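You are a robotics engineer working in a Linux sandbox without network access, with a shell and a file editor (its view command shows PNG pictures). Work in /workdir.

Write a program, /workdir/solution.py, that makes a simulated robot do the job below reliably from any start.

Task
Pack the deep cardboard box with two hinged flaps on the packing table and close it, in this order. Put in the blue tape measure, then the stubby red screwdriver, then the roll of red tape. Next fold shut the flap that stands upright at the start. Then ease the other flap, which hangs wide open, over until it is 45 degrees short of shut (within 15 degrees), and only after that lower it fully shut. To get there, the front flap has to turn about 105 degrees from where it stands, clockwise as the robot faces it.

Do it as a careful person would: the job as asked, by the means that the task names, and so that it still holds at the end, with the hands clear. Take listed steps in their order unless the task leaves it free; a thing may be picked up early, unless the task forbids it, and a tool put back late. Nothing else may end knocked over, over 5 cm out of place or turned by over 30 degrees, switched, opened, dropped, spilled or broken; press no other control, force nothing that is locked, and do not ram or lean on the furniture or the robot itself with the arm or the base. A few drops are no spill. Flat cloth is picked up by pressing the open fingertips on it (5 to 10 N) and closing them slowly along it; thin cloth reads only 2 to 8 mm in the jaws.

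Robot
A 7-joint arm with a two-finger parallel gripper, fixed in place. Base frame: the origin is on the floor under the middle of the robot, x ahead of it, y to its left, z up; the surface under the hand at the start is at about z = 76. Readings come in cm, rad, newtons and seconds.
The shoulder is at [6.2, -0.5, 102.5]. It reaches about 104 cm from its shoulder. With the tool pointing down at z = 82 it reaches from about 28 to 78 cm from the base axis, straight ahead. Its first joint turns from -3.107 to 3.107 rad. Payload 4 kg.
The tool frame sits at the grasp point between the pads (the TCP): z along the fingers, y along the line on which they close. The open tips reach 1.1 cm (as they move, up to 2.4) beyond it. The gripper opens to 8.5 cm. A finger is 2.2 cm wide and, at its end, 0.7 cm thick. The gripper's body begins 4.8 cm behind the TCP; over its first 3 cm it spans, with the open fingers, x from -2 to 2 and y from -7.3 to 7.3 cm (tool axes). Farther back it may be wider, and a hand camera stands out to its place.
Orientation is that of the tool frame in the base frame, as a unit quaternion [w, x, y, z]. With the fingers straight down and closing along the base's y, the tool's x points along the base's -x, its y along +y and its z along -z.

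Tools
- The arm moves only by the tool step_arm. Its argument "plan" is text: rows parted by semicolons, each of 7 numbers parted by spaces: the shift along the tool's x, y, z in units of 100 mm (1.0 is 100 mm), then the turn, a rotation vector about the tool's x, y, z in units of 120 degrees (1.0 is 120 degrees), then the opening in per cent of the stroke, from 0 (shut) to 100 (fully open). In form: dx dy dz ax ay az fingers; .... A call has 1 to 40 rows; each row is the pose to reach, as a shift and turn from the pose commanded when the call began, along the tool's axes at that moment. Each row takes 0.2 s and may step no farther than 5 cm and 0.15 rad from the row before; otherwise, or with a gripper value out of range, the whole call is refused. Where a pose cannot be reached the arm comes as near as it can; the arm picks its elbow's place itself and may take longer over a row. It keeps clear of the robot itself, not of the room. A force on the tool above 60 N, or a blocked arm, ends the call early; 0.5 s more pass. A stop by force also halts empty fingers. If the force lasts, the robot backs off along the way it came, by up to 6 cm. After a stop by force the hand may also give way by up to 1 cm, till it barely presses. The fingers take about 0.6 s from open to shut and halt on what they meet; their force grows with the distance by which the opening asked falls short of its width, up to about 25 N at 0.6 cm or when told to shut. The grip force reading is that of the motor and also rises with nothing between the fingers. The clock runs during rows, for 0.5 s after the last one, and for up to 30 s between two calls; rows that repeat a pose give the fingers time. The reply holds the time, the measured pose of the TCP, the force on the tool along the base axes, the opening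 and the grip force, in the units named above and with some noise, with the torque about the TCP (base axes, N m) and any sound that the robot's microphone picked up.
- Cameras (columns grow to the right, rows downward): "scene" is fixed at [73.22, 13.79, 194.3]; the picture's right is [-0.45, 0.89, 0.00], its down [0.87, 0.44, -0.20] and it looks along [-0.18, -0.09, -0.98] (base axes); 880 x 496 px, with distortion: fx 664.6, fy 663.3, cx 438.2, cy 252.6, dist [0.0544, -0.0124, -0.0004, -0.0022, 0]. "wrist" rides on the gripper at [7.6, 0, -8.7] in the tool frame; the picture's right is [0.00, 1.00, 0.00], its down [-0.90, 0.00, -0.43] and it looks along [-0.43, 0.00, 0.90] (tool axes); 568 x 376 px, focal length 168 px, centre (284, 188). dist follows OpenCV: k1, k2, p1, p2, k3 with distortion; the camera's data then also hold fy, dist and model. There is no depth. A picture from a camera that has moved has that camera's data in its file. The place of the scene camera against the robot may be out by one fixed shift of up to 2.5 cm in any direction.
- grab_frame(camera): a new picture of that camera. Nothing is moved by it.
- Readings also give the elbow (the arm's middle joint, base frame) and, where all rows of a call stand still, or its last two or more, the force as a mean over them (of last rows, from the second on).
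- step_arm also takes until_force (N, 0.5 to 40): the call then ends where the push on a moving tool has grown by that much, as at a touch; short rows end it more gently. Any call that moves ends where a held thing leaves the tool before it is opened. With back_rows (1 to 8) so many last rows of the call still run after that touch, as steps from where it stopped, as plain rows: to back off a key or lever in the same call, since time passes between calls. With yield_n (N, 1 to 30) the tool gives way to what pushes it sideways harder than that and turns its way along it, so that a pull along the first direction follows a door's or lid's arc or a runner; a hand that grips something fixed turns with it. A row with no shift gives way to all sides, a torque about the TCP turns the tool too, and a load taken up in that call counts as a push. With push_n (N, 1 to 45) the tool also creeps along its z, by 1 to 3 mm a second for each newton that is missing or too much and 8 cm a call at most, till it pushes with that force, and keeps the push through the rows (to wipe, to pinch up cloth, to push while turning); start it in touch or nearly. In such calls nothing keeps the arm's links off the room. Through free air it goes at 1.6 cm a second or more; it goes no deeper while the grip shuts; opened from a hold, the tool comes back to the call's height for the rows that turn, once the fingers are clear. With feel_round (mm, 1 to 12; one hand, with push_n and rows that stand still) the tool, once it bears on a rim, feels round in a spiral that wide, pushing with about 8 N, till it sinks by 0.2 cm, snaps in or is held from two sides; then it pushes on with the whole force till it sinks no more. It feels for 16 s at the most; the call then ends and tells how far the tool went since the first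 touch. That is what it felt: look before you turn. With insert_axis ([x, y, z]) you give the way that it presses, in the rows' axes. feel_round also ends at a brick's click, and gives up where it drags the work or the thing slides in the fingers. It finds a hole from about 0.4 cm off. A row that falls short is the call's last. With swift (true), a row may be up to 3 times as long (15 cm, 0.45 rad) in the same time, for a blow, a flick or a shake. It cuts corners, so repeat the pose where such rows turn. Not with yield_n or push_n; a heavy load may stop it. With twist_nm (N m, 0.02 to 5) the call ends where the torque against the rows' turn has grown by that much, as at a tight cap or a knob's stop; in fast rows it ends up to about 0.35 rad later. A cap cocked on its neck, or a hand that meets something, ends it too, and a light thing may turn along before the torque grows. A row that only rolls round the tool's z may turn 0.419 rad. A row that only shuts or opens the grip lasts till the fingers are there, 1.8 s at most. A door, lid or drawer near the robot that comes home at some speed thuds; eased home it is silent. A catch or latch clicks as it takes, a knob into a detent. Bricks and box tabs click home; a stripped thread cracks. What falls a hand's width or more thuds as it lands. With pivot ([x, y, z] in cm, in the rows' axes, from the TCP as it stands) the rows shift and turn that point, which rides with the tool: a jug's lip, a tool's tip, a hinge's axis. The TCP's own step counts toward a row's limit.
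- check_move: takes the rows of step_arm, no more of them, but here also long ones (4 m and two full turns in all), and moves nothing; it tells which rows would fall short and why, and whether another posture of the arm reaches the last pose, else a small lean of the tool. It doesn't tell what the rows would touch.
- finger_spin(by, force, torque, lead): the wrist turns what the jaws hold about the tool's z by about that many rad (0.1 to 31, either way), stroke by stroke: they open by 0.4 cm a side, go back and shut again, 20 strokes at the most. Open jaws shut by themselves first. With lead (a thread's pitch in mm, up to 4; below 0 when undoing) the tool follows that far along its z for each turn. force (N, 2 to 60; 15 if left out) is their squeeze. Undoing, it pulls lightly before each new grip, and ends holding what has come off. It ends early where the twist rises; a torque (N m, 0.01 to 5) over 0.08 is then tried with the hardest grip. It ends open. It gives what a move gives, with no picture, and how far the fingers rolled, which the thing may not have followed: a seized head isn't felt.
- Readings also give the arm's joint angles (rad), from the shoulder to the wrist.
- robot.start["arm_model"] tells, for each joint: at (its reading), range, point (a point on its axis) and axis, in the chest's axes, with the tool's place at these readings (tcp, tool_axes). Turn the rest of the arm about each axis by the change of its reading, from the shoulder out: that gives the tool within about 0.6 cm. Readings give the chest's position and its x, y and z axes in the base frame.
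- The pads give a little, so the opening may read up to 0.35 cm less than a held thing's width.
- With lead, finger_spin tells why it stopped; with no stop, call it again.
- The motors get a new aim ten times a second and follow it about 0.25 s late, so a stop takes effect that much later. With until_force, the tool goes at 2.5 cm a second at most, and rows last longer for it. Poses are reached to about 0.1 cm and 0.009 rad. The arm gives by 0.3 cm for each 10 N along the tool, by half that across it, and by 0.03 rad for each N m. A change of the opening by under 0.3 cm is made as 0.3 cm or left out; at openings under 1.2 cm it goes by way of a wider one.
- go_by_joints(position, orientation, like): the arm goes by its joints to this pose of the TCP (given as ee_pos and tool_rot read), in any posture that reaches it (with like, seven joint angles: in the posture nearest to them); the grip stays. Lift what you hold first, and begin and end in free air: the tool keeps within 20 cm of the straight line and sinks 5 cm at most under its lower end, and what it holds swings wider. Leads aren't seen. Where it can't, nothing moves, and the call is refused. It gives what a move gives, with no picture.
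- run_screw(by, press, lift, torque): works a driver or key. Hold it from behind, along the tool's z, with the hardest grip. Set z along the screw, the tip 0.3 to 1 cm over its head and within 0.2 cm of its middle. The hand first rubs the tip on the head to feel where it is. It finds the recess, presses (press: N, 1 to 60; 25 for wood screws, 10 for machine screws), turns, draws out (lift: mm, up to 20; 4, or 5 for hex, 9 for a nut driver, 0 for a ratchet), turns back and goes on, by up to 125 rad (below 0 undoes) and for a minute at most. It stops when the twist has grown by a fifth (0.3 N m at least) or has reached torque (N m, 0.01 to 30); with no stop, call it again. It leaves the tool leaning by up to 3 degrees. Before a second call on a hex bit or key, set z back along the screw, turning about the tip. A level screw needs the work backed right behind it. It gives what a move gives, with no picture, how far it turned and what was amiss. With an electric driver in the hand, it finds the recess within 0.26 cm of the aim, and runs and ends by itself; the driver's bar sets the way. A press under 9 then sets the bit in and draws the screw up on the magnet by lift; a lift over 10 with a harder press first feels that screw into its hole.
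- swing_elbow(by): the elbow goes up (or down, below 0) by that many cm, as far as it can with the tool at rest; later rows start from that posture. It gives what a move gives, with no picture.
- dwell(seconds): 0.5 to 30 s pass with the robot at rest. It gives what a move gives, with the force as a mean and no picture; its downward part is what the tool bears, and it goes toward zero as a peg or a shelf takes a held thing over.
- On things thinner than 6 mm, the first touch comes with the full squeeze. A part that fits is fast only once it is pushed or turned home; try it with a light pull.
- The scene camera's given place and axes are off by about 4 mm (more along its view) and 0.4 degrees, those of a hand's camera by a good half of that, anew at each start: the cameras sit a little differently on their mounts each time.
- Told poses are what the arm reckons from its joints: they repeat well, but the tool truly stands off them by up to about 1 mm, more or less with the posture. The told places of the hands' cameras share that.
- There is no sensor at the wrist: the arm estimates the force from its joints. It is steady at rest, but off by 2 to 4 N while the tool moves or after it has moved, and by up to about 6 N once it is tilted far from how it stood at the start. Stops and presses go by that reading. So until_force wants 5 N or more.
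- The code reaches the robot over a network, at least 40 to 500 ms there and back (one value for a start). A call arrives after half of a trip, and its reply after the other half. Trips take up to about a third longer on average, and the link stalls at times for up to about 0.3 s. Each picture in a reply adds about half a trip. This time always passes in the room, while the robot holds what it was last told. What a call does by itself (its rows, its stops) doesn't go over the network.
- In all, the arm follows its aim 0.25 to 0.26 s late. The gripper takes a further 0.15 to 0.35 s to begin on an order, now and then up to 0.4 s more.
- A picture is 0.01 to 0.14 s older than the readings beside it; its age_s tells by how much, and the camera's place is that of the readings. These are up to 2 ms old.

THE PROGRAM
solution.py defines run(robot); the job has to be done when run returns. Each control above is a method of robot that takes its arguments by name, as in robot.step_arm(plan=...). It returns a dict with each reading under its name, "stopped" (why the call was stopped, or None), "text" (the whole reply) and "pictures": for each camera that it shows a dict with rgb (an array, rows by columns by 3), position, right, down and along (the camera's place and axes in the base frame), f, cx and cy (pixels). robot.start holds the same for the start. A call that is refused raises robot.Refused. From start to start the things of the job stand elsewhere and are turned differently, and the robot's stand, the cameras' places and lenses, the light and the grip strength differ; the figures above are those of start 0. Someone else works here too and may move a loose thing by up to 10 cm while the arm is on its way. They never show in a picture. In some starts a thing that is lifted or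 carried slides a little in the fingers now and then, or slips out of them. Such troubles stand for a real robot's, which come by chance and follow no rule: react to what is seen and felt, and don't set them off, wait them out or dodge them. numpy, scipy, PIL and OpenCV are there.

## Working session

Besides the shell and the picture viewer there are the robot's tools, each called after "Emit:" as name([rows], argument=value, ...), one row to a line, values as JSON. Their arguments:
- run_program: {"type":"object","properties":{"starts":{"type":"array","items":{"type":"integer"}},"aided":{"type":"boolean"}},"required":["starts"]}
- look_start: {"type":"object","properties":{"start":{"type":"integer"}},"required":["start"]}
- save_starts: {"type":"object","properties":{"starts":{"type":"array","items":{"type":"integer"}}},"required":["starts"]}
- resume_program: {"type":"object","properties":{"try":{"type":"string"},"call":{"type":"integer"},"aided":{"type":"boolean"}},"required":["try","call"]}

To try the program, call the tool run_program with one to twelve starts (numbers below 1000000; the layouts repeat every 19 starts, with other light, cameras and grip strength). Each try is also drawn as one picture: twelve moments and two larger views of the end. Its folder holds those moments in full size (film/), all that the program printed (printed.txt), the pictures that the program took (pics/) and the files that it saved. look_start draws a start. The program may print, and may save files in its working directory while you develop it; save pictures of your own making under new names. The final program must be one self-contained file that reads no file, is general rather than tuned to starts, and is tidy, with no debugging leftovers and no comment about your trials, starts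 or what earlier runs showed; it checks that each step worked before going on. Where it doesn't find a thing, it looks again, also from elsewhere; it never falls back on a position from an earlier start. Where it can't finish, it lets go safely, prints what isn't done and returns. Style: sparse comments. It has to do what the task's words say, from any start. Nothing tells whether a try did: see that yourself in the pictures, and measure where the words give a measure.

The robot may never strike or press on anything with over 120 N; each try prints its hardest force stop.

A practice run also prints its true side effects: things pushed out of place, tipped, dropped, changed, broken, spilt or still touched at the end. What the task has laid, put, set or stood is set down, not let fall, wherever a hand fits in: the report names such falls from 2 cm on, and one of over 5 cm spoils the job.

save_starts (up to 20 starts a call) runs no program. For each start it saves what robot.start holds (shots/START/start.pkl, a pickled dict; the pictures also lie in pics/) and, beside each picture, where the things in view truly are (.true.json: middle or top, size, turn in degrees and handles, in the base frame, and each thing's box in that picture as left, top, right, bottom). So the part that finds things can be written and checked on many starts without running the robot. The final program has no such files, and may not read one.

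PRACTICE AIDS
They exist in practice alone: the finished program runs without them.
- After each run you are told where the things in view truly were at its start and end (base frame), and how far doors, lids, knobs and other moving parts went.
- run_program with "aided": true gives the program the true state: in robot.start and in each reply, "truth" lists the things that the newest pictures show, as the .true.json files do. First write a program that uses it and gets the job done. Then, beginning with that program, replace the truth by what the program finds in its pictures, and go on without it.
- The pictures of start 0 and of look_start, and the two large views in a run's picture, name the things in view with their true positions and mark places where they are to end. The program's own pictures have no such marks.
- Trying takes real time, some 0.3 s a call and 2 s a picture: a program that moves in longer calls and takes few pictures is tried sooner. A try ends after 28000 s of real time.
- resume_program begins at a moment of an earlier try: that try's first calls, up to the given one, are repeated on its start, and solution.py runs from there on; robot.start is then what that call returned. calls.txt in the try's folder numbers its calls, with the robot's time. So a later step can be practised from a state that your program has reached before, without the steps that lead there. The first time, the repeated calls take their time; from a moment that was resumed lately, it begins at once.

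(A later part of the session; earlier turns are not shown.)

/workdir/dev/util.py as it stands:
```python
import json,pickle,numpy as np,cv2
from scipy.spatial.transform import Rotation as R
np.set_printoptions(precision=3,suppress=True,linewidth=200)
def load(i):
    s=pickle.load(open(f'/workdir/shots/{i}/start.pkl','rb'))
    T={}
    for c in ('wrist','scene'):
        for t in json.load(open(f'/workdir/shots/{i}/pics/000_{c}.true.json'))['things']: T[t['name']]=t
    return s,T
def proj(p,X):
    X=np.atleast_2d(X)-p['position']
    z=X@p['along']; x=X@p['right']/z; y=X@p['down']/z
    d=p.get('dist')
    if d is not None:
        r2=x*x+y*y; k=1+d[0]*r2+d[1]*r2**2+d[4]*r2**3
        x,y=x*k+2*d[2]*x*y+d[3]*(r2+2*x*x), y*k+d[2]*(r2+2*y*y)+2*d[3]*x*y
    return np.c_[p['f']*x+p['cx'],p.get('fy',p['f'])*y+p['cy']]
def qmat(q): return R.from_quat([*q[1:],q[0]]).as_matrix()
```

View /tmp/a.png

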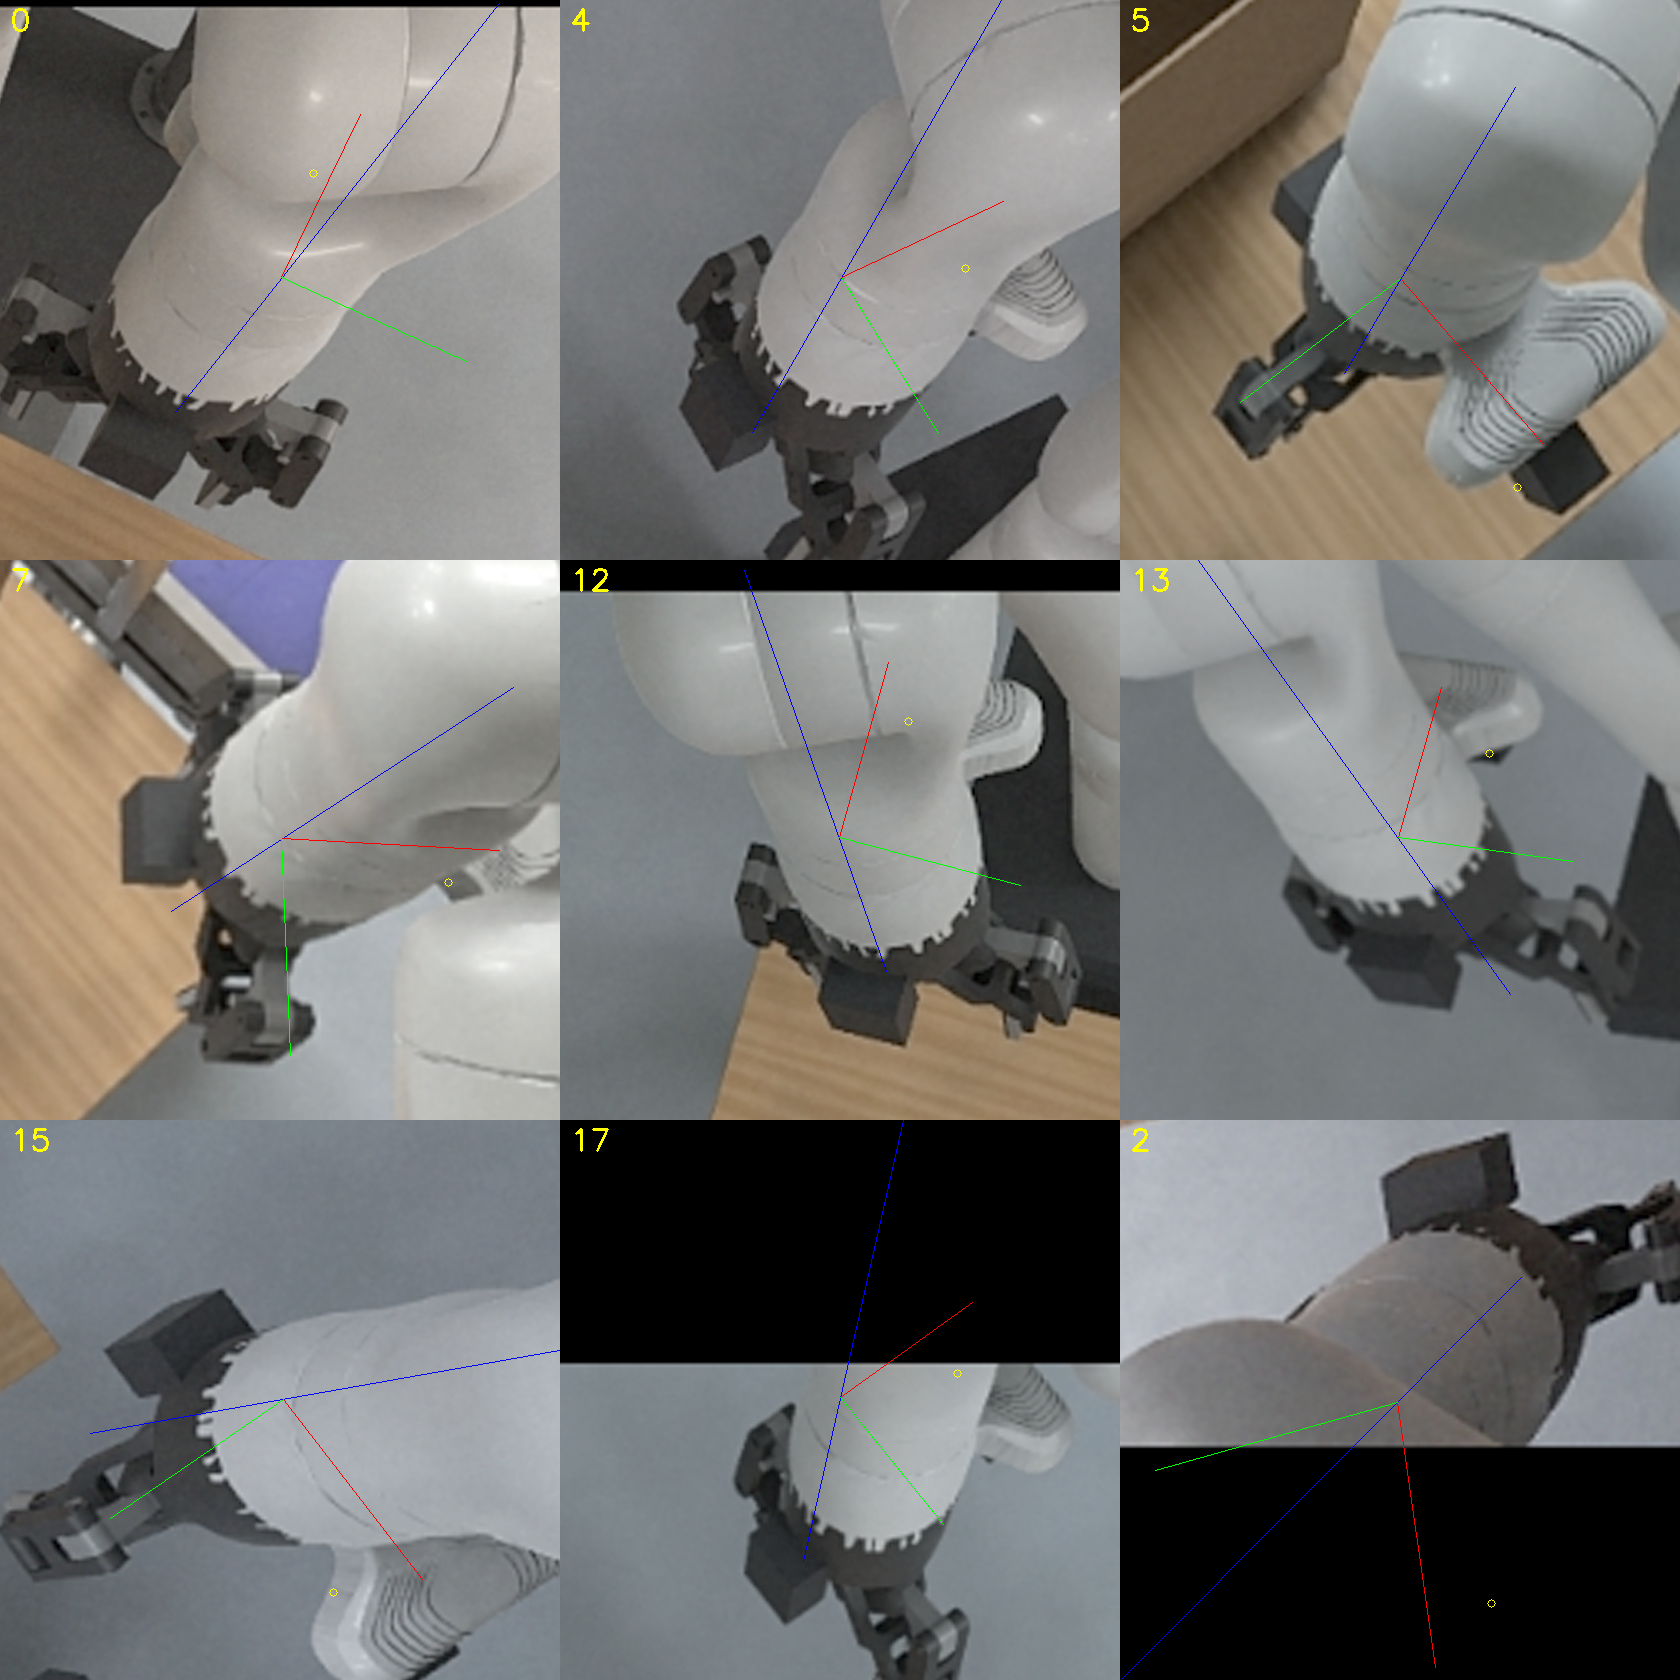

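```bash
cd /workdir; cat > solution.py <<'EOF'
import numpy as np, pickle, time
from scipy.spatial.transform import Rotation as R
def quat(M):
    q=R.from_matrix(M).as_quat(); return [q[3],*q[:3]]
def run(robot):
    p=robot.start['pictures']['scene']
    out=[]
    c=p['position']+p['along']*52
    z=p['right']*1.0; 
    up=-p['along']
    side=np.cross(up,z)
    for k,(x,op) in enumerate([(side,100),(up,100),(-up,100),(side,0),(-up,0)]):
        y=np.cross(z,x)
        M=np.c_[x,y,z]
        try:
            r=robot.go_by_joints(position=list(c+z*17),orientation=quat(M))
            print(r['text'])
            r=robot.step_arm(plan=f"0 0 0 0 0 0 {op};0 0 0 0 0 0 {op}")
            print(r['text'], list(r['pictures']))
            r2=robot.grab_frame(camera='scene')
            print(r2['text'], list(r2))
            out.append((r,r2))
        except robot.Refused as e: print('refused',e)
    print(robot.check_move(plan="0 0 5 0 0 0 0;0 0 9 0 0 0 0")['text'])
    print(robot.swing_elbow(by=-3))
    print(robot.dwell(seconds=1))
    pickle.dump(out,open('shape.pkl','wb'))
EOF
```

```text
(no output)
```

Emit:
run_program(starts=[0], aided=true)

```text
start 0: the program ran to its end; ended at 5 s after 8 calls; force stops 0; side effects: none; picture: runs/002_start0/film.png
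truly, at the start (base frame, cm): tape measure middle [47.8, 12.8, 79.3], turned 79.0 degrees; open cardboard box middle [75.5, 9.6, 89.5], turned -156.0 degrees; stubby screwdriver middle [33.1, 1.2, 77.6], turned 77.0 degrees; insulating tape middle [43.0, -16.1, 76.9], turned -177.0 degrees; back flap middle [83.6, -8.5, 112.6], turned to 90.0 degrees (shut 0.0, open 170.0); front flap middle [64.0, 35.4, 107.9], turned to 150.3 degrees (shut 0.0, open 170.0)
truly, at the end (base frame, cm): tape measure middle [47.8, 12.8, 79.3], turned 79.0 degrees; open cardboard box middle [75.5, 9.6, 89.5], turned -156.0 degrees; stubby screwdriver middle [33.1, 1.2, 77.6], turned 77.0 degrees; insulating tape middle [43.0, -16.1, 76.9], turned -177.0 degrees; back flap middle [83.6, -8.5, 112.6], turned to 90.0 degrees (shut 0.0, open 170.0); front flap middle [64.0, 35.4, 107.9], turned to 150.3 degrees (shut 0.0, open 170.0)
truly, parts that move: back flap turns from 0 (shut) to 170 (open) degrees: 90 at the start, 90 to 90 on the way, 90 at the end; front flap turns from 0 (shut) to 170 (open) degrees: 150.3 at the start, 150.3 to 150.3 on the way, 150.3 at the end
 {'name': 'stubby screwdriver', 'centre': [33.1, 1.2, 77.6], 'size': [9.5, 3.6, 3.3], 'yaw': 77.0, 'tilt': 0, 'foot_top_z': [76.0, 79.3], 'handles': [[32.5, -1.3, 77.6]]}, {'name': 'insulating tape', 'centre': [43.0, -16.1, 76.9], 'size': [6.2, 6.2, 1.9], 'yaw': -177.0, 'tilt': 0, 'foot_top_z': [76.0, 77.9]}, {'name': 'back flap', 'centre': [83.6, -8.5, 112.6], 'moves': 'turns', 'axis': [0.91, 0.41, 0.0], 'pivot': [83.6, -8.5, 103.1], 'now': 90.0, 'shut_open': [0.0, 170.0]}, {'name': 'front flap', 'centre': [64.0, 35.4, 107.9], 'moves': 'turns', 'axis': [-0.91, -0.41, 0.0], 'pivot': [67.5, 27.7, 103.1], 'now':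 150.3, 'shut_open': [0.0, 170.0]}], 'pictures': {}}
{'stopped': None, 'text': 'time_s: 5.1\nee_pos: [42.09, 20.28, 123.83]\ntool_rot: [0.0, 0.001, 1.0, 0.0]\nwrist_force: [0.1, 0.0, 0.2]\nmean force: [0.16, -0.03, 0.14]\nmoment: [-0.01, -0.07, 0.04]\ngripper_width: 8.5\ngripper_force: 0.0\njoint angles: [-0.031, 0.48, -1.206, 0.853, 0.508, 2.047, 2.258]\nelbow: [24.9, -1.49, 140.1]\nchest position: [-0.01, 0.01, 102.49]\nchest axes: [[1.0, 0.0, 0.0], [0.0, 1.0, 0.0], [0.0, 0.0, 1.0]]', 'time_s': 5.1, 'ee_pos': [42.09, 20.28, 123.83], 'tool_rot': [0.0, 0.001, 1.0, 0.0], 'wrist_force': [0.1, 0.0, 0.2], 'mean force': [0.16, -0.03, 0.14], 'moment': [-0.01, -0.07, 0.04], 'gripper_width': 8.5, 'gripper_force': 0.0, 'joint angles': [-0.031, 0.48, -1.206, 0.853, 0.508, 2.047, 2.258], 'elbow': [24.9, -1.49, 140.1], 'chest position': [-0.01, 0.01, 102.49], 'chest axes': [[1.0, 0.0, 0.0], [0.0, 1.0, 0.0], [0.0, 0.0, 1.0]], 'truth': [{'name': 'tape measure', 'centre': [47.8, 12.8, 79.3], 'size': [7.2, 3.2, 6.7], 'yaw': 79.0, 'tilt': 1, 'foot_top_z': [76.0, 82.7]}, {'name': 'open cardboard box', 'centre': [75.5, 9.6, 89.5], 'size': [20.9, 40.0, 27.0], 'yaw': -156.0, 'tilt': 0, 'foot_top_z': [76.0, 103.0]}, {'name': 'stubby screwdriver', 'centre': [33.1, 1.2, 77.6], 'size': [9.5, 3.6, 3.3], 'yaw': 77.0, 'tilt': 0, 'foot_top_z': [76.0, 79.3], 'handles': [[32.5, -1.3, 77.6]]}, {'name': 'insulating tape', 'centre': [43.0, -16.1, 76.9], 'size': [6.2, 6.2, 1.9], 'yaw': -177.0, 'tilt': 0, 'foot_top_z': [76.0, 77.9]}, {'name': 'back flap', 'centre': [83.6, -8.5, 112.6], 'moves': 'turns', 'axis': [0.91, 0.41, 0.0], 'pivot': [83.6, -8.5, 103.1], 'now': 90.0, 'shut_open': [0.0, 170.0]}, {'name': 'front flap', 'centre': [64.0, 35.4, 107.9], 'moves': 'turns', 'axis': [-0.91, -0.41, 0.0], 'pivot':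 [67.5, 27.7, 103.1], 'now': 150.3, 'shut_open': [0.0, 170.0]}], 'pictures': {}}
```

```bash
cd /workdir/runs/002_start0; ls . film pics; cat calls.txt | cut -c1-400; cut -c1-400 printed.txt | head -30
```

```text
.:
calls.txt
film
film.png
pics
printed.txt
shape.pkl
solution.py

film:
00_0s.png
01_0s.png
02_0s.png
03_5s.png
04_5s.png
05_5s.png
06_5s.png
07_5s.png
08_5s.png
09_5s.png
10_5s.png
11_5s.png

pics:
000_scene.json
000_scene.png
000_wrist.json
000_wrist.png
1 0.7 s check_move
2 3.4 s swing_elbow
3 5.1 s dwell
refused it found no way there; nothing moved
refused it found no way there; nothing moved
refused it found no way there; nothing moved
refused it found no way there; nothing moved
refused it found no way there; nothing moved
every row is in reach
{'stopped': None, 'text': 'time_s: 3.4\nee_pos: [42.1, 20.27, 123.83]\ntool_rot: [0.0, 0.001, 1.0, 0.0]\nwrist_force: [0.1, 0.1, 0.1]\nmoment: [-0.03, -0.06, 0.04]\ngripper_width: 8.5\ngripper_force: 0.1\njoint angles: [-0.033, 0.48, -1.206, 0.853, 0.508, 2.047, 2.258]\nelbow: [24.91, -1.61, 140.1]\nchest position: [-0.01, 0.01, 102.49]\nchest axes: [[1.0, 0.0, 0.0], [0.0, 1.0, 0.0], [0.0, 0.0, 1.
{'stopped': None, 'text': 'time_s: 5.1\nee_pos: [42.09, 20.28, 123.83]\ntool_rot: [0.0, 0.001, 1.0, 0.0]\nwrist_force: [0.1, 0.0, 0.2]\nmean force: [0.16, -0.03, 0.14]\nmoment: [-0.01, -0.07, 0.04]\ngripper_width: 8.5\ngripper_force: 0.0\njoint angles: [-0.031, 0.48, -1.206, 0.853, 0.508, 2.047, 2.258]\nelbow: [24.9, -1.49, 140.1]\nchest position: [-0.01, 0.01, 102.49]\nchest axes: [[1.0, 0.0, 0.0
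```

```bash
cd /workdir; cat > solution.py <<'EOF'
import numpy as np, pickle, time
from scipy.spatial.transform import Rotation as R
def quat(M):
    q=R.from_matrix(M).as_quat(); return [q[3],*q[:3]]
def run(robot):
    p=robot.start['pictures']['scene']
    out=[]
    c=p['position']+p['along']*56
    z=p['down']*1.0; 
    up=-p['along']
    side=np.cross(up,z)
    for k,(x,op) in enumerate([(side,100),(up,100),(-up,100),(-side,0),(-up,0)]):
        y=np.cross(z,x)
        M=np.c_[x,y,z]
        try:
            r=robot.go_by_joints(position=list(c+z*16),orientation=quat(M))
            r=robot.step_arm(plan=f"0 0 0 0 0 0 {op};0 0 0 0 0 0 {op}")
            r2=robot.grab_frame(camera='scene')
            print(r['joint angles'],r['time_s'],list(r['pictures']),list(r2))
            out.append((r,r2))
        except robot.Refused as e: print('refused',e)
    pickle.dump(out,open('shape.pkl','wb'))
EOF
```

```text
(no output)
```

Emit:
run_program(starts=[0])

```text
start 0: the program ran to its end; ended at 34 s after 15 calls; force stops 0; side effects: none; picture: runs/003_start0/film.png
truly, at the start (base frame, cm): tape measure middle [47.8, 12.8, 79.3], turned 79.0 degrees; open cardboard box middle [75.5, 9.6, 89.5], turned -156.0 degrees; stubby screwdriver middle [33.1, 1.2, 77.6], turned 77.0 degrees; insulating tape middle [43.0, -16.1, 76.9], turned -177.0 degrees; back flap middle [83.6, -8.5, 112.6], turned to 90.0 degrees (shut 0.0, open 170.0); front flap middle [64.0, 35.4, 107.9], turned to 150.3 degrees (shut 0.0, open 170.0)
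truly, at the end (base frame, cm): tape measure middle [47.8, 12.8, 79.3], turned 79.0 degrees; open cardboard box middle [75.5, 9.6, 89.5], turned -156.0 degrees; stubby screwdriver middle [33.1, 1.2, 77.6], turned 77.0 degrees; insulating tape middle [43.0, -16.1, 76.9], turned -177.0 degrees; back flap middle [83.6, -8.5, 112.6], turned to 90.0 degrees (shut 0.0, open 170.0); front flap middle [64.0, 35.4, 107.9], turned to 150.3 degrees (shut 0.0, open 170.0)
truly, parts that move: back flap turns from 0 (shut) to 170 (open) degrees: 90 at the start, 90 to 90 on the way, 90 at the end; front flap turns from 0 (shut) to 170 (open) degrees: 150.3 at the start, 150.3 to 150.3 on the way, 150.3 at the end
[-0.414, 0.393, -0.731, 1.25, -0.456, 0.297, 2.3] 6.6 [] ['stopped', 'text', 'taken', 'pictures']
[0.075, 0.309, 0.047, 1.265, -1.141, 0.482, 1.173] 11.8 [] ['stopped', 'text', 'taken', 'pictures']
[0.171, 0.309, 0.192, 1.269, -1.22, 0.522, -1.929] 22.8 [] ['stopped', 'text', 'taken', 'pictures']
[-0.475, 0.422, -0.852, 1.243, -0.246, 0.284, -0.997] 28.4 [] ['stopped', 'text', 'taken', 'pictures']
[-0.026, 0.314, -0.106, 1.26, -1.042, 0.438, -2.021] 33.3 [] ['stopped', 'text', 'taken', 'pictures']
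```

```bash
cd /workdir/dev; cat > a2.py <<'EOF'
from util import *
out=pickle.load(open('../runs/003_start0/shape.pkl','rb'))
ims=[]
S=20
for r,r2 in [out[i] for i in (0,3,2,4)]:
    p=r2['pictures']['scene']; M=qmat(r['tool_rot']); t=np.array(r['ee_pos'])
    a=0 if abs(M[:,0]@p['along'])<.5 else 1
    U,V=np.meshgrid(np.arange(-37*S,4*S)/S,np.arange(-13*S,13*S)/S)
    X=t+U.reshape(-1,1)*M[:,2]+V.reshape(-1,1)*M[:,a]
    uv=proj(p,X).astype(np.float32).reshape(*U.shape,2)
    im=cv2.remap(p['rgb'][:,:,::-1].copy(),uv[...,0],uv[...,1],cv2.INTER_CUBIC)
    im=np.clip(255*(im/255.)**0.6,0,255).astype(np.uint8)
    for u in range(-36,4,2):
        cv2.putText(im,str(u),((u+37)*S-10,12),0,.4,(0,255,255),1)
        for v in range(-12,13,2): cv2.circle(im,((u+37)*S,(v+13)*S),1,(0,0,255) if v else (255,0,0),-1)
    for v in range(-12,13,2): cv2.putText(im,'xy'[a]+str(v),(0,(v+13)*S+4),0,.4,(0,255,255),1)
    ims.append(im)
cv2.imwrite('/tmp/a.png',np.vstack([np.hstack(ims[r:r+2]) for r in range(0,4,2)]))
EOF
python3 a2.py
```

```text
(no output)
```

View /tmp/a.png

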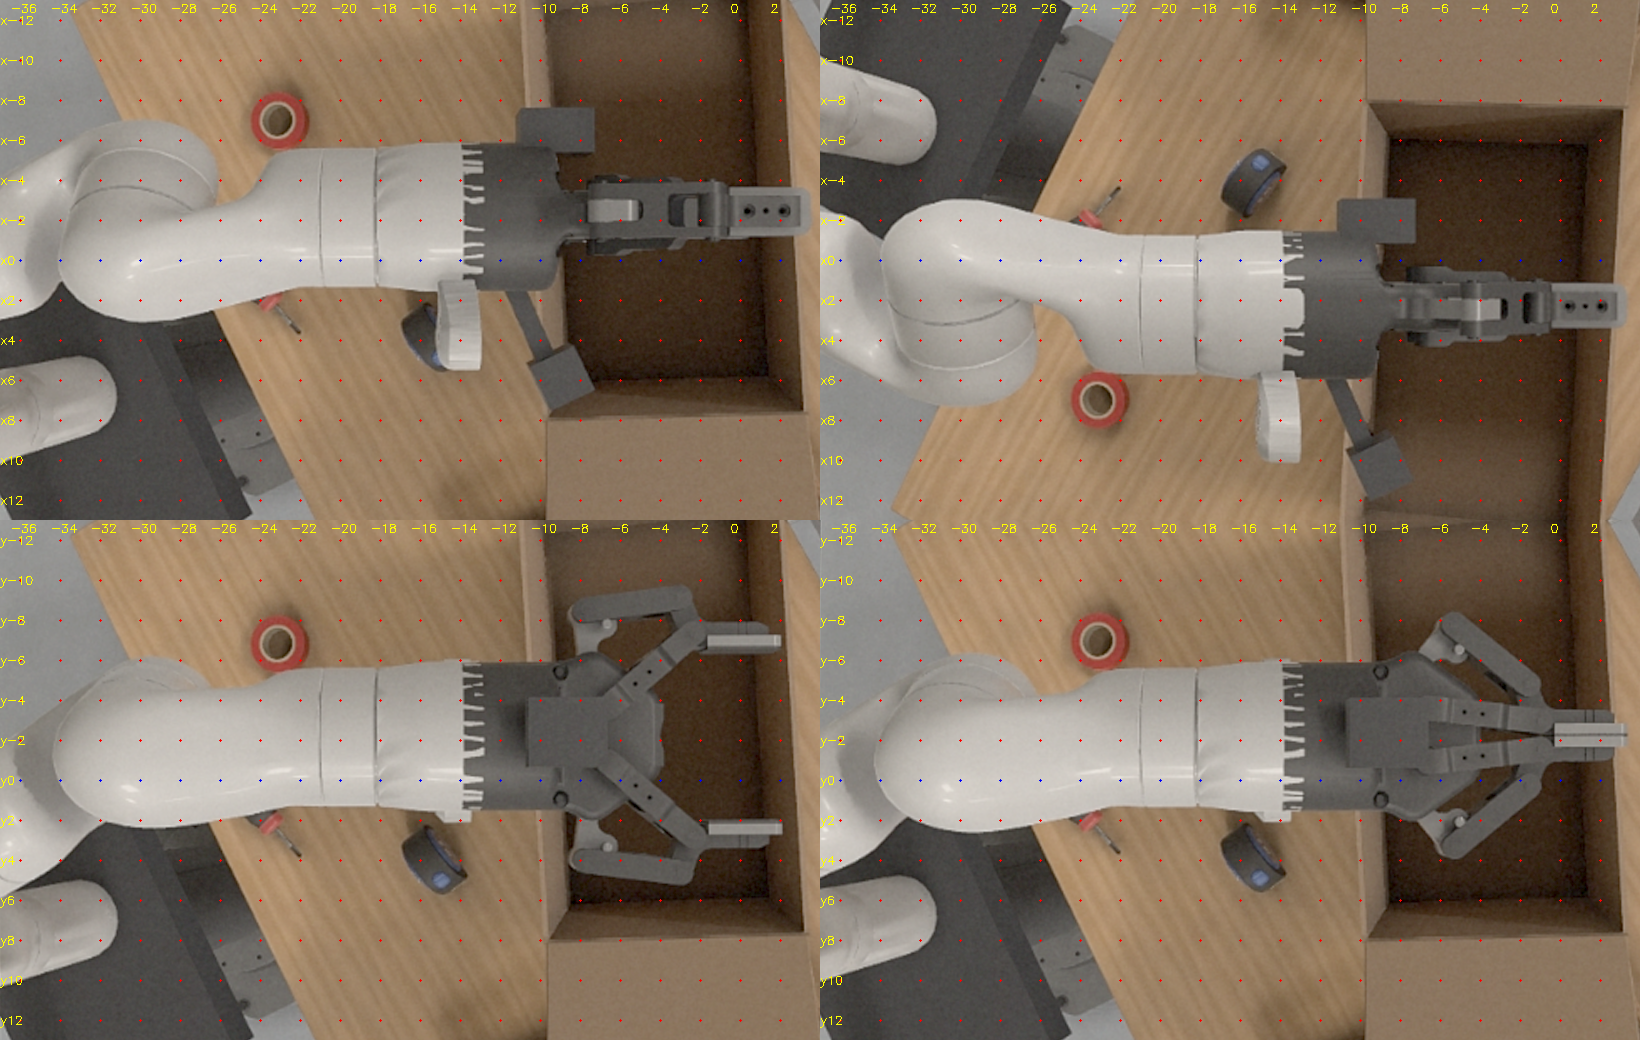

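```bash
cd /workdir; cat > solution.py <<'EOF'
import numpy as np, pickle, time
from scipy.spatial.transform import Rotation as R
def quat(M):
    q=R.from_matrix(M).as_quat(); return [q[3],*q[:3]]
def qmat(q): return R.from_quat([*q[1:],q[0]]).as_matrix()
def ori(az,tilt,roll):
    return (R.from_euler('z',az,degrees=True)*R.from_euler('y',180-tilt,degrees=True)*R.from_euler('z',roll,degrees=True)).as_matrix()
def run(robot):
    log=[]
    st={'r':robot.start}
    st['p']=np.array(robot.start['ee_pos']); st['M']=qmat(robot.start['tool_rot'])
    def go(p,M,chunk=40):
        p=np.array(p,float)
        p0,M0=st['p'],st['M']
        w=R.from_matrix(M0.T@M).as_rotvec()
        n=int(max(np.linalg.norm(p-p0)/3,np.linalg.norm(w)/.1))+1
        P=[(p0+(p-p0)*k/n,M0@R.from_rotvec(w*k/n).as_matrix()) for k in range(1,n+1)]
        for a in range(0,n,chunk):
            rows=[]
            for pp,MM in P[a:a+chunk]:
                rows.append(' '.join('%.5f'%v for v in [*(st['M'].T@(pp-st['p'])/10),*(R.from_matrix(st['M'].T@MM).as_rotvec()/np.radians(120)),100]))
            r=robot.step_arm(plan=';'.join(rows))
            log.append((st['r']['joint angles'],[(st['p'],st['M'])]+P[a:a+chunk],{k:v for k,v in r.items() if k not in('pictures','truth')}))
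            st['p'],st['M']=pp,MM; st['r']=r
            print(r['time_s'],r['stopped'],np.round(np.array(r['ee_pos'])-pp,2),r['joint angles'],r['elbow'],r['wrist_force'],r['text'].split('chest axes')[1][60:200].split('truth')[0].replace('\n','|'))
    go([42,20,135],ori(0,0,0))
    go([45,-20,135],ori(-20,10,0))
    go([20,-50,130],ori(-70,10,90),6)
    go([30,-70,120],ori(-70,30,90))
    go([30,-70,80],ori(-70,5,90),5)
    go([31,-71.5,80],ori(-70,5,90))
    go([31.5,-72.5,80],ori(-70,5,90))
    go([32,-74,80],ori(-70,5,90))
    go([30,-70,120],ori(-70,30,90))
    go([30,-70,110],ori(-30,70,60))
    go([10,-70,110],ori(-100,70,0))
    go([10,-40,120],ori(-80,0,-30))
    go([10,-40,120],ori(-80,0,-150),7)
    go([10,-40,120],ori(-80,0,-200),7)
    go([10,-40,80],ori(-80,0,-200))
    go([10,-28,80],ori(-80,0,-200))
    pickle.dump(log,open('log.pkl','wb'))
EOF
```

```text
(no output)
```

Emit:
run_program(starts=[0], aided=true)

```text
start 0: the program ran to its end; ended at 49 s after 25 calls; force stops 0; side effects: none; picture: runs/004_start0/film.png
truly, at the start (base frame, cm): tape measure middle [47.8, 12.8, 79.3], turned 79.0 degrees; open cardboard box middle [75.5, 9.6, 89.5], turned -156.0 degrees; stubby screwdriver middle [33.1, 1.2, 77.6], turned 77.0 degrees; insulating tape middle [43.0, -16.1, 76.9], turned -177.0 degrees; back flap middle [83.6, -8.5, 112.6], turned to 90.0 degrees (shut 0.0, open 170.0); front flap middle [64.0, 35.4, 107.9], turned to 150.3 degrees (shut 0.0, open 170.0)
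truly, at the end (base frame, cm): tape measure middle [47.8, 12.8, 79.3], turned 79.0 degrees; open cardboard box middle [75.5, 9.6, 89.5], turned -156.0 degrees; stubby screwdriver middle [33.1, 1.2, 77.6], turned 77.0 degrees; insulating tape middle [43.0, -16.1, 76.9], turned -177.0 degrees; back flap middle [83.6, -8.5, 112.6], turned to 90.0 degrees (shut 0.0, open 170.0); front flap middle [64.0, 35.4, 107.9], turned to 150.3 degrees (shut 0.0, open 170.0)
truly, parts that move: back flap turns from 0 (shut) to 170 (open) degrees: 90 at the start, 90 to 90 on the way, 90 at the end; front flap turns from 0 (shut) to 170 (open) degrees: 150.3 at the start, 150.3 to 150.3 on the way, 150.3 at the end
.0] [1.6, -1.7, 0.4] 
12.2 None [-0.09  0.16 -9.2 ] [-1.454, 0.398, -0.319, 0.864, 0.12, 1.717, 1.642] [7.3, -16.1, 141.3] [-0.1, 0.1, 0.2] 
13.1 None [ 0.    0.23 -9.13] [-1.452, 0.426, -0.291, 0.822, 0.122, 1.737, 1.574] [7.52, -17.1, 140.9] [-0.1, -2.3, -0.4] 
15.5 None [ 0.01  0.24 -9.15] [-1.337, 0.712, -0.244, 0.771, 0.188, 1.15, 1.508] [11.79, -26.81, 134.42] [-1.2, -2.5, 1.0] 
17.2 None [ 0.02  0.32 -9.1 ] [-1.326, 0.86, -0.216, 0.874, 0.194, 1.054, 1.494] [13.2, -30.99, 129.99] [-0.7, -2.6, 1.3] 
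18.9 None [ 0.07  0.31 -9.26] [-1.309, 1.098, -0.197, 0.789, 0.19, 1.052, 1.504] [15.09, -36.31, 121.69] [0.2, -2.0, -0.2] 
20.3 None [ 0.13  0.37 -9.17] [-1.279, 1.367, -0.178, 0.522, 0.185, 1.175, 1.538] [17.29, -39.61, 111.11] [0.4, -0.5, 0.4] 
21.2 None [ 0.12  0.4  -9.25] [-1.255, 1.466, -0.176, 0.284, 0.176, 1.309, 1.557] [18.49, -39.89, 106.99] [-0.1, -0.5, 1.3] 
22.1 None [ 0.07  0.55 -9.21] [-1.236, 1.569, -0.134, 0.037, 0.131, 1.442, 1.578] [19.41, -39.89, 102.61] [-1.3, -2.5, -0.3] 
22.9 None [-0.4   2.05 -9.19] [-1.236, 1.567, -0.133, 0.04, 0.129, 1.442, 1.578] [19.42, -39.89, 102.7] [-1.1, -2.6, -0.2] 
26.6 None [-0.65  2.23 -9.27] [-1.328, 0.634, -0.178, 0.915, 0.119, 1.07, 1.531] [11.5, -24.2, 136.52] [-0.6, -3.3, 1.2] 
30.2 None [-0.62  2.15 -9.24] [-2.206, 1.321, -1.452, 1.487, 0.623, 0.328, 2.829] [-19.0, -32.08, 113.49] [-1.6, -5.6, 0.5] 
34.2 None [-0.57  2.22 -9.37] [-0.888, 0.658, 0.682, 2.009, -0.218, -0.555, 2.847] [21.92, -20.61, 135.51] [-1.9, -7.1, -0.5] 
38.5 None [-0.66  2.17 -9.46] [-2.398, 0.642, -1.686, 1.475, 0.648, 1.705, 3.058] [-13.01, -15.81, 136.51] [0.5, -0.1, 0.3] 
40.9 None [-0.51  2.39 -9.6 ] [-2.217, 0.986, -2.105, 1.489, 0.955, 2.051, 3.058] [-16.1, -26.89, 126.21] [-0.6, -2.5, 2.0] 
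41.7 None [-0.52  2.38 -9.59] [-2.217, 0.988, -2.107, 1.489, 0.956, 2.053, 3.065] [-16.1, -26.9, 126.1] [-0.8, -2.5, 1.8] 
42.5 None [-0.42  2.53 -9.74] [-2.22, 0.99, -2.112, 1.501, 0.956, 2.046, 3.063] [-16.3, -26.89, 126.0] [-0.9, -2.7, 0.5] 
43.4 None [-0.31  2.54 -9.74] [-2.215, 0.99, -2.114, 1.501, 0.956, 2.047, 3.068] [-16.19, -27.0, 126.01] [-0.3, -3.0, 0.4] 
44.2 None [-0.22  2.67 -9.84] [-2.22, 0.993, -2.119, 1.513, 0.956, 2.04, 3.067] [-16.31, -26.9, 125.9] [-0.1, -2.0, -0.7] 
47.6 None [ 0.16  1.99 -9.92] [-2.244, 1.616, -1.515, 2.073, 1.653, 1.531, 2.85] [-21.1, -32.22, 101.19] [2.0, 0.7, 0.5] 
49.3 None [  6.88 -20.04  -9.63] [-2.018, 1.609, -1.538, 1.689, 1.625, 1.529, 3.007] [-13.21, -37.41, 101.5] [-0.3, -1.0, 0.9]
```

```bash
cd /workdir/runs/004_start0; head -5 printed.txt; python3 -c "
import pickle
log=pickle.load(open('log.pkl','rb'))
for i in (0,1,2,9,10,13,15,16,17,24): print(i,[l[:250] for l in log[i][2]['text'].split('\n') if not l.startswith(('time_s','tool_rot','wrist_f','moment','gripper','chest','elbow','joint'))], log[i][1][-1][0],[k for k in log[i][2]][12:])
"
```

```text
1.3 None [ 0.01  0.23 -8.96] [0.504, 0.325, -0.007, 0.761, 0.002, 2.053, 2.63] [18.01, 6.0, 142.39] [1.6, -2.6, -1.6] 
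4.9 None [-0.02  0.13 -9.04] [-0.991, 0.328, -0.878, 0.887, 0.29, 1.85, 3.061] [12.51, -11.39, 142.49] [0.9, -1.6, -0.3] 
6.8 None [-0.1   0.2  -9.05] [-1.229, 0.23, -0.737, 1.021, 0.154, 1.742, 2.77] [8.39, -8.91, 143.48] [0.6, 0.3, -1.0] 
8.6 None [-0.07  0.22 -9.09] [-1.344, 0.213, -0.579, 1.066, 0.11, 1.682, 2.429] [7.29, -8.52, 143.7] [2.4, 0.6, 1.0] 
10.4 None [-0.06  0.19 -9.1 ] [-1.4, 0.278, -0.424, 1.007, 0.105, 1.681, 2.056] [7.31, -11.18, 143.0] [1.6, -1.7, 0.4] 
0 ['ee_pos: [42.01, 20.23, 126.04]', 'out of reach, approached as far as the arm can: row 1 (row 1: joint 6 at its end (1 is at the shoulder); short by 0.6 cm and 0.0 rad)'] [ 42.  20. 135.] ["joints allow a turn about the tool's z of", 'chest position', 'chest axes']
1 ['ee_pos: [44.98, -19.87, 125.96]'] [ 45. -20. 135.] ['chest position', 'chest axes']
2 ['ee_pos: [38.9, -27.0, 124.75]'] [ 39.  -27.2 133.8] ['chest position', 'chest axes']
9 ['ee_pos: [30.07, -69.69, 82.17]'] [ 30.         -70.          91.42857143] ['chest position', 'chest axes']
10 ['ee_pos: [30.13, -69.63, 70.83]'] [ 30. -70.  80.] ['chest position', 'chest axes']
13 ['ee_pos: [31.6, -71.95, 70.81]', 'out of reach, approached as far as the arm can: row 1 (row 1: joint 4 at its end (1 is at the shoulder); short by 1.8 cm and 0.0 rad)'] [ 32. -74.  80.] ["joints allow a turn about the tool's z of", 'chest position', 'chest axes']
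15 ['ee_pos: [29.38, -67.85, 100.76]'] [ 30. -70. 110.] ['chest position', 'chest axes']
16 ['ee_pos: [9.43, -67.78, 100.63]'] [ 10. -70. 110.] ['chest position', 'chest axes']
17 ['ee_pos: [9.34, -37.83, 110.54]'] [ 10. -40. 120.] ['chest position', 'chest axes']
24 ['ee_pos: [16.88, -48.04, 70.37]'] [ 10. -28.  80.] ['chest position', 'chest axes']
```

```bash
cd /workdir/dev; cat > kin0.py <<'EOF'
from util import *
class Arm:
    def __init__(s,start):
        m=start['arm_model']; c=np.array(start['chest position']); C=np.array(start['chest axes']).T
        s.q0=np.array(m['at']); s.ax=np.array(m['axis'])@C.T; s.ax/=np.linalg.norm(s.ax,axis=1)[:,None]
        s.pt=np.array(m['point'])@C.T+c; s.tcp=C@m['tcp']+c; s.M=C@np.array(m['tool_axes']).T; s.lim=np.array(m['range'])
    def fk(s,q):
        Rm=np.eye(3); t=np.zeros(3); A=[];P=[]
        for i in range(7):
            A.append(Rm@s.ax[i]); P.append(Rm@s.pt[i]+t)
            Ri=R.from_rotvec(s.ax[i]*(q[i]-s.q0[i])).as_matrix()
            t=t+Rm@(s.pt[i]-Ri@s.pt[i]); Rm=Rm@Ri
        p=Rm@s.tcp+t; A=np.array(A); P=np.array(P)
        return p,Rm@s.M,np.r_[np.cross(A,p-P).T/100,A.T],P,A
EOF
cat > a3.py <<'EOF'
from kin0 import *
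s,T=load(0); arm=Arm(s)
log=pickle.load(open('../runs/004_start0/log.pkl','rb'))
prev=s
for q0,P,r in log:
    q=np.array(q0); off=np.array(prev['ee_pos'])-P[0][0]
    p,M,J,PP,A=arm.fk(np.array(r['joint angles']))
    for pp,MM in P[1:]:
        for it in range(10):
            p_,M_,J,_,_=arm.fk(q)
            e=np.r_[(pp+off-p_)/100,R.from_matrix(MM@M_.T).as_rotvec()]
            q=q+J.T@np.linalg.solve(J@J.T+1e-4*np.eye(6),e)
    print('fkerr',p-r['ee_pos'],PP[3]-r['elbow'],'dq',np.array(r['joint angles'])-q, 'elb',arm.fk(q)[3][3]-r['elbow'])
    prev=r
print(arm.fk(np.zeros(7))[3],arm.fk(np.zeros(7))[4],arm.fk(np.zeros(7))[:2])
for i in (1,5,7): 
    a=Arm(load(i)[0]); print(a.fk(np.zeros(7))[3].ravel(),a.fk(np.zeros(7))[0])
EOF
python3 a3.py
```

```text
fkerr [ 0.024 -0.01   0.022] [ 0.007  0.025 -0.025] dq [-0.141 -0.292  0.547  0.903 -0.708 -0.542 -0.092] elb [ 7.611  7.993 -5.4  ]
fkerr [ 0.006  0.026 -0.015] [ 0.015  0.026 -0.008] dq [-0.733  0.092 -1.236 -0.027  0.42   0.016 -0.287] elb [3.047 8.271 0.861]
fkerr [-0.042 -0.039  0.051] [0.018 0.035 0.077] dq [-0.003 -0.006  0.015  0.004 -0.018 -0.003  0.012] elb [ 0.124 -0.193  0.021]
fkerr [ 0.024  0.014 -0.012] [ 0.002  0.045 -0.01 ] dq [ 0.007 -0.004  0.015  0.006 -0.009 -0.006  0.002] elb [-0.025 -0.133 -0.046]
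fkerr [-0.054 -0.058 -0.048] [ 0.017 -0.048  0.023] dq [ 0.007  0.005  0.016 -0.007 -0.009  0.007  0.006] elb [-0.1    0.143  0.08 ]
fkerr [ 0.03   0.039 -0.009] [0.004 0.023 0.055] dq [-0.022  0.004 -0.036  0.001  0.01  -0.    -0.01 ] elb [0.352 0.192 0.111]
fkerr [-0.063  0.016 -0.048] [-0.049 -0.063 -0.019] dq [ 0.002  0.002  0.003 -0.006 -0.004  0.008 -0.001] elb [-0.094  0.028  0.023]
fkerr [-0.026 -0.002  0.056] [-0.001  0.054  0.023] dq [ 0.006 -0.001  0.018 -0.002 -0.017  0.002  0.004] elb [-0.161 -0.007  0.   ]
fkerr [-0.092 -0.04  -0.024] [-0.042  0.009  0.054] dq [ 0.004 -0.003  0.01   0.005 -0.006 -0.003 -0.002] elb [-0.139 -0.103 -0.047]
fkerr [ 0.034 -0.034  0.072] [0.046 0.041 0.069] dq [-0.002  0.     0.001  0.003 -0.009 -0.007 -0.   ] elb [0.121 0.063 0.075]
fkerr [-0.037  0.02  -0.038] [0.018 0.014 0.003] dq [ 0.001 -0.002  0.003  0.002 -0.004  0.001  0.004] elb [-0.005 -0.007 -0.063]
fkerr [ 0.024 -0.019  0.056] [-0.032 -0.042  0.009] dq [-0.001  0.001 -0.001 -0.002 -0.002  0.001  0.004] elb [ 0.005 -0.024  0.061]
fkerr [-0.135 -0.076  0.03 ] [-0.113 -0.025  0.037] dq [-0.011 -0.049  0.04   0.112 -0.041 -0.068 -0.01 ] elb [ 0.299  0.158 -1.984]
fkerr [-0.135 -0.031  0.059] [-0.123 -0.024  0.03 ] dq [-0.006 -0.016  0.01   0.033 -0.012 -0.022 -0.005] elb [ 0.112  0.056 -0.619]
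fkerr [-0.055 -0.007  0.006] [-0.072 -0.035 -0.065] dq [-0.008 -0.013  0.003  0.029 -0.013 -0.023  0.007] elb [ 0.233 -0.425 -0.398]
fkerr [-0.042  0.     0.015] [0.006 0.046 0.017] dq [-0.009  0.067 -0.095  0.002  0.313  0.029 -0.254] elb [0.835 0.445 2.689]
fkerr [-0.046  0.017  0.002] [-0.026 -0.028  0.026] dq [ 0.182  0.058  0.271  0.01   0.179  0.047 -0.294] elb [-4.95  -0.703  1.561]
fkerr [-0.004  0.002  0.023] [-0.014  0.022  0.061] dq [-0.694  0.472 -1.416 -0.009  0.603  0.212 -0.646] elb [17.519  8.983  7.477]
fkerr [-0.045  0.04   0.007] [-0.049  0.032 -0.029] dq [ 0.116  0.202 -0.258  0.022  0.174  0.212 -0.547] elb [0.908 6.654 6.518]
fkerr [-0.081  0.049 -0.014] [-0.079  0.005  0.011] dq [-0.149 -0.15   0.206  0.005 -0.116 -0.223 -0.828] elb [ 2.55  -5.73  -5.546]
fkerr [-0.063  0.021 -0.003] [0.009 0.025 0.04 ] dq [-0.265 -0.237  0.356  0.015 -0.179 -0.39  -1.399] elb [ 5.923 -9.07  -8.95 ]
fkerr [0.018 0.054 0.042] [0.033 0.024 0.029] dq [-0.382 -0.311  0.511  0.002 -0.207 -0.549 -1.919] elb [ 10.016 -11.625 -11.977]
fkerr [-0.035  0.035 -0.024] [-0.027 -0.02   0.033] dq [-0.412 -0.318  0.534  0.013 -0.208 -0.585 -2.083] elb [ 11.068 -12.134 -12.306]
fkerr [ 0.006  0.005 -0.01 ] [-0.028  0.051  0.036] dq [-0.254 -0.614  0.769 -0.013 -0.354 -0.89  -2.744] elb [ 11.971   2.229 -24.093]
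fkerr [-0.083 -0.002 -0.035] [-0.034 -0.018  0.021] dq [ 0.208  0.026 -0.091 -0.748 -0.048  0.029 -2.013] elb [-7.295  4.704  1.125]
[[  5.99    0.009  89.65 ]
 [  5.992  -0.53  102.49 ]
 [  5.988  -1.164 123.529]
 [  5.996  -0.528 144.568]
 [  6.001   0.113 165.404]
 [  6.      0.128 176.001]
 [  6.005   0.14  192.751]] [[ 0.  0.  1.]
 [ 0.  1.  0.]
 [-0.  0. -1.]
 [ 0.  1.  0.]
 [-0. -0. -1.]
 [ 0.  1. -0.]
 [-0. -0. -1.]] (array([  6.009,   0.133, 206.951]), array([[-1., -0.,  0.],
       [ 0., -1.,  0.],
       [ 0.,  0.,  1.]]))
[  6.01   -0.002  89.63    6.009  -0.544 102.47    6.01   -1.178 123.509   6.005  -0.544 144.541   5.996   0.101 165.385   6.003   0.119 175.983   6.      0.135 192.723] [  5.99    0.128 206.933]
[  6.      0.018  89.64    5.996  -0.523 102.48    5.995  -1.156 123.52    5.995  -0.511 144.552   5.993   0.119 165.392   5.99    0.14  175.987   5.989   0.155 192.737] [  5.991   0.148 206.937]
[  6.02    0.01   89.63    6.02   -0.525 102.47    6.025  -1.169 123.504   6.022  -0.531 144.541   6.012   0.107 165.384   6.02    0.124 175.979   6.022   0.145 192.719] [  6.024   0.143 206.929]
```

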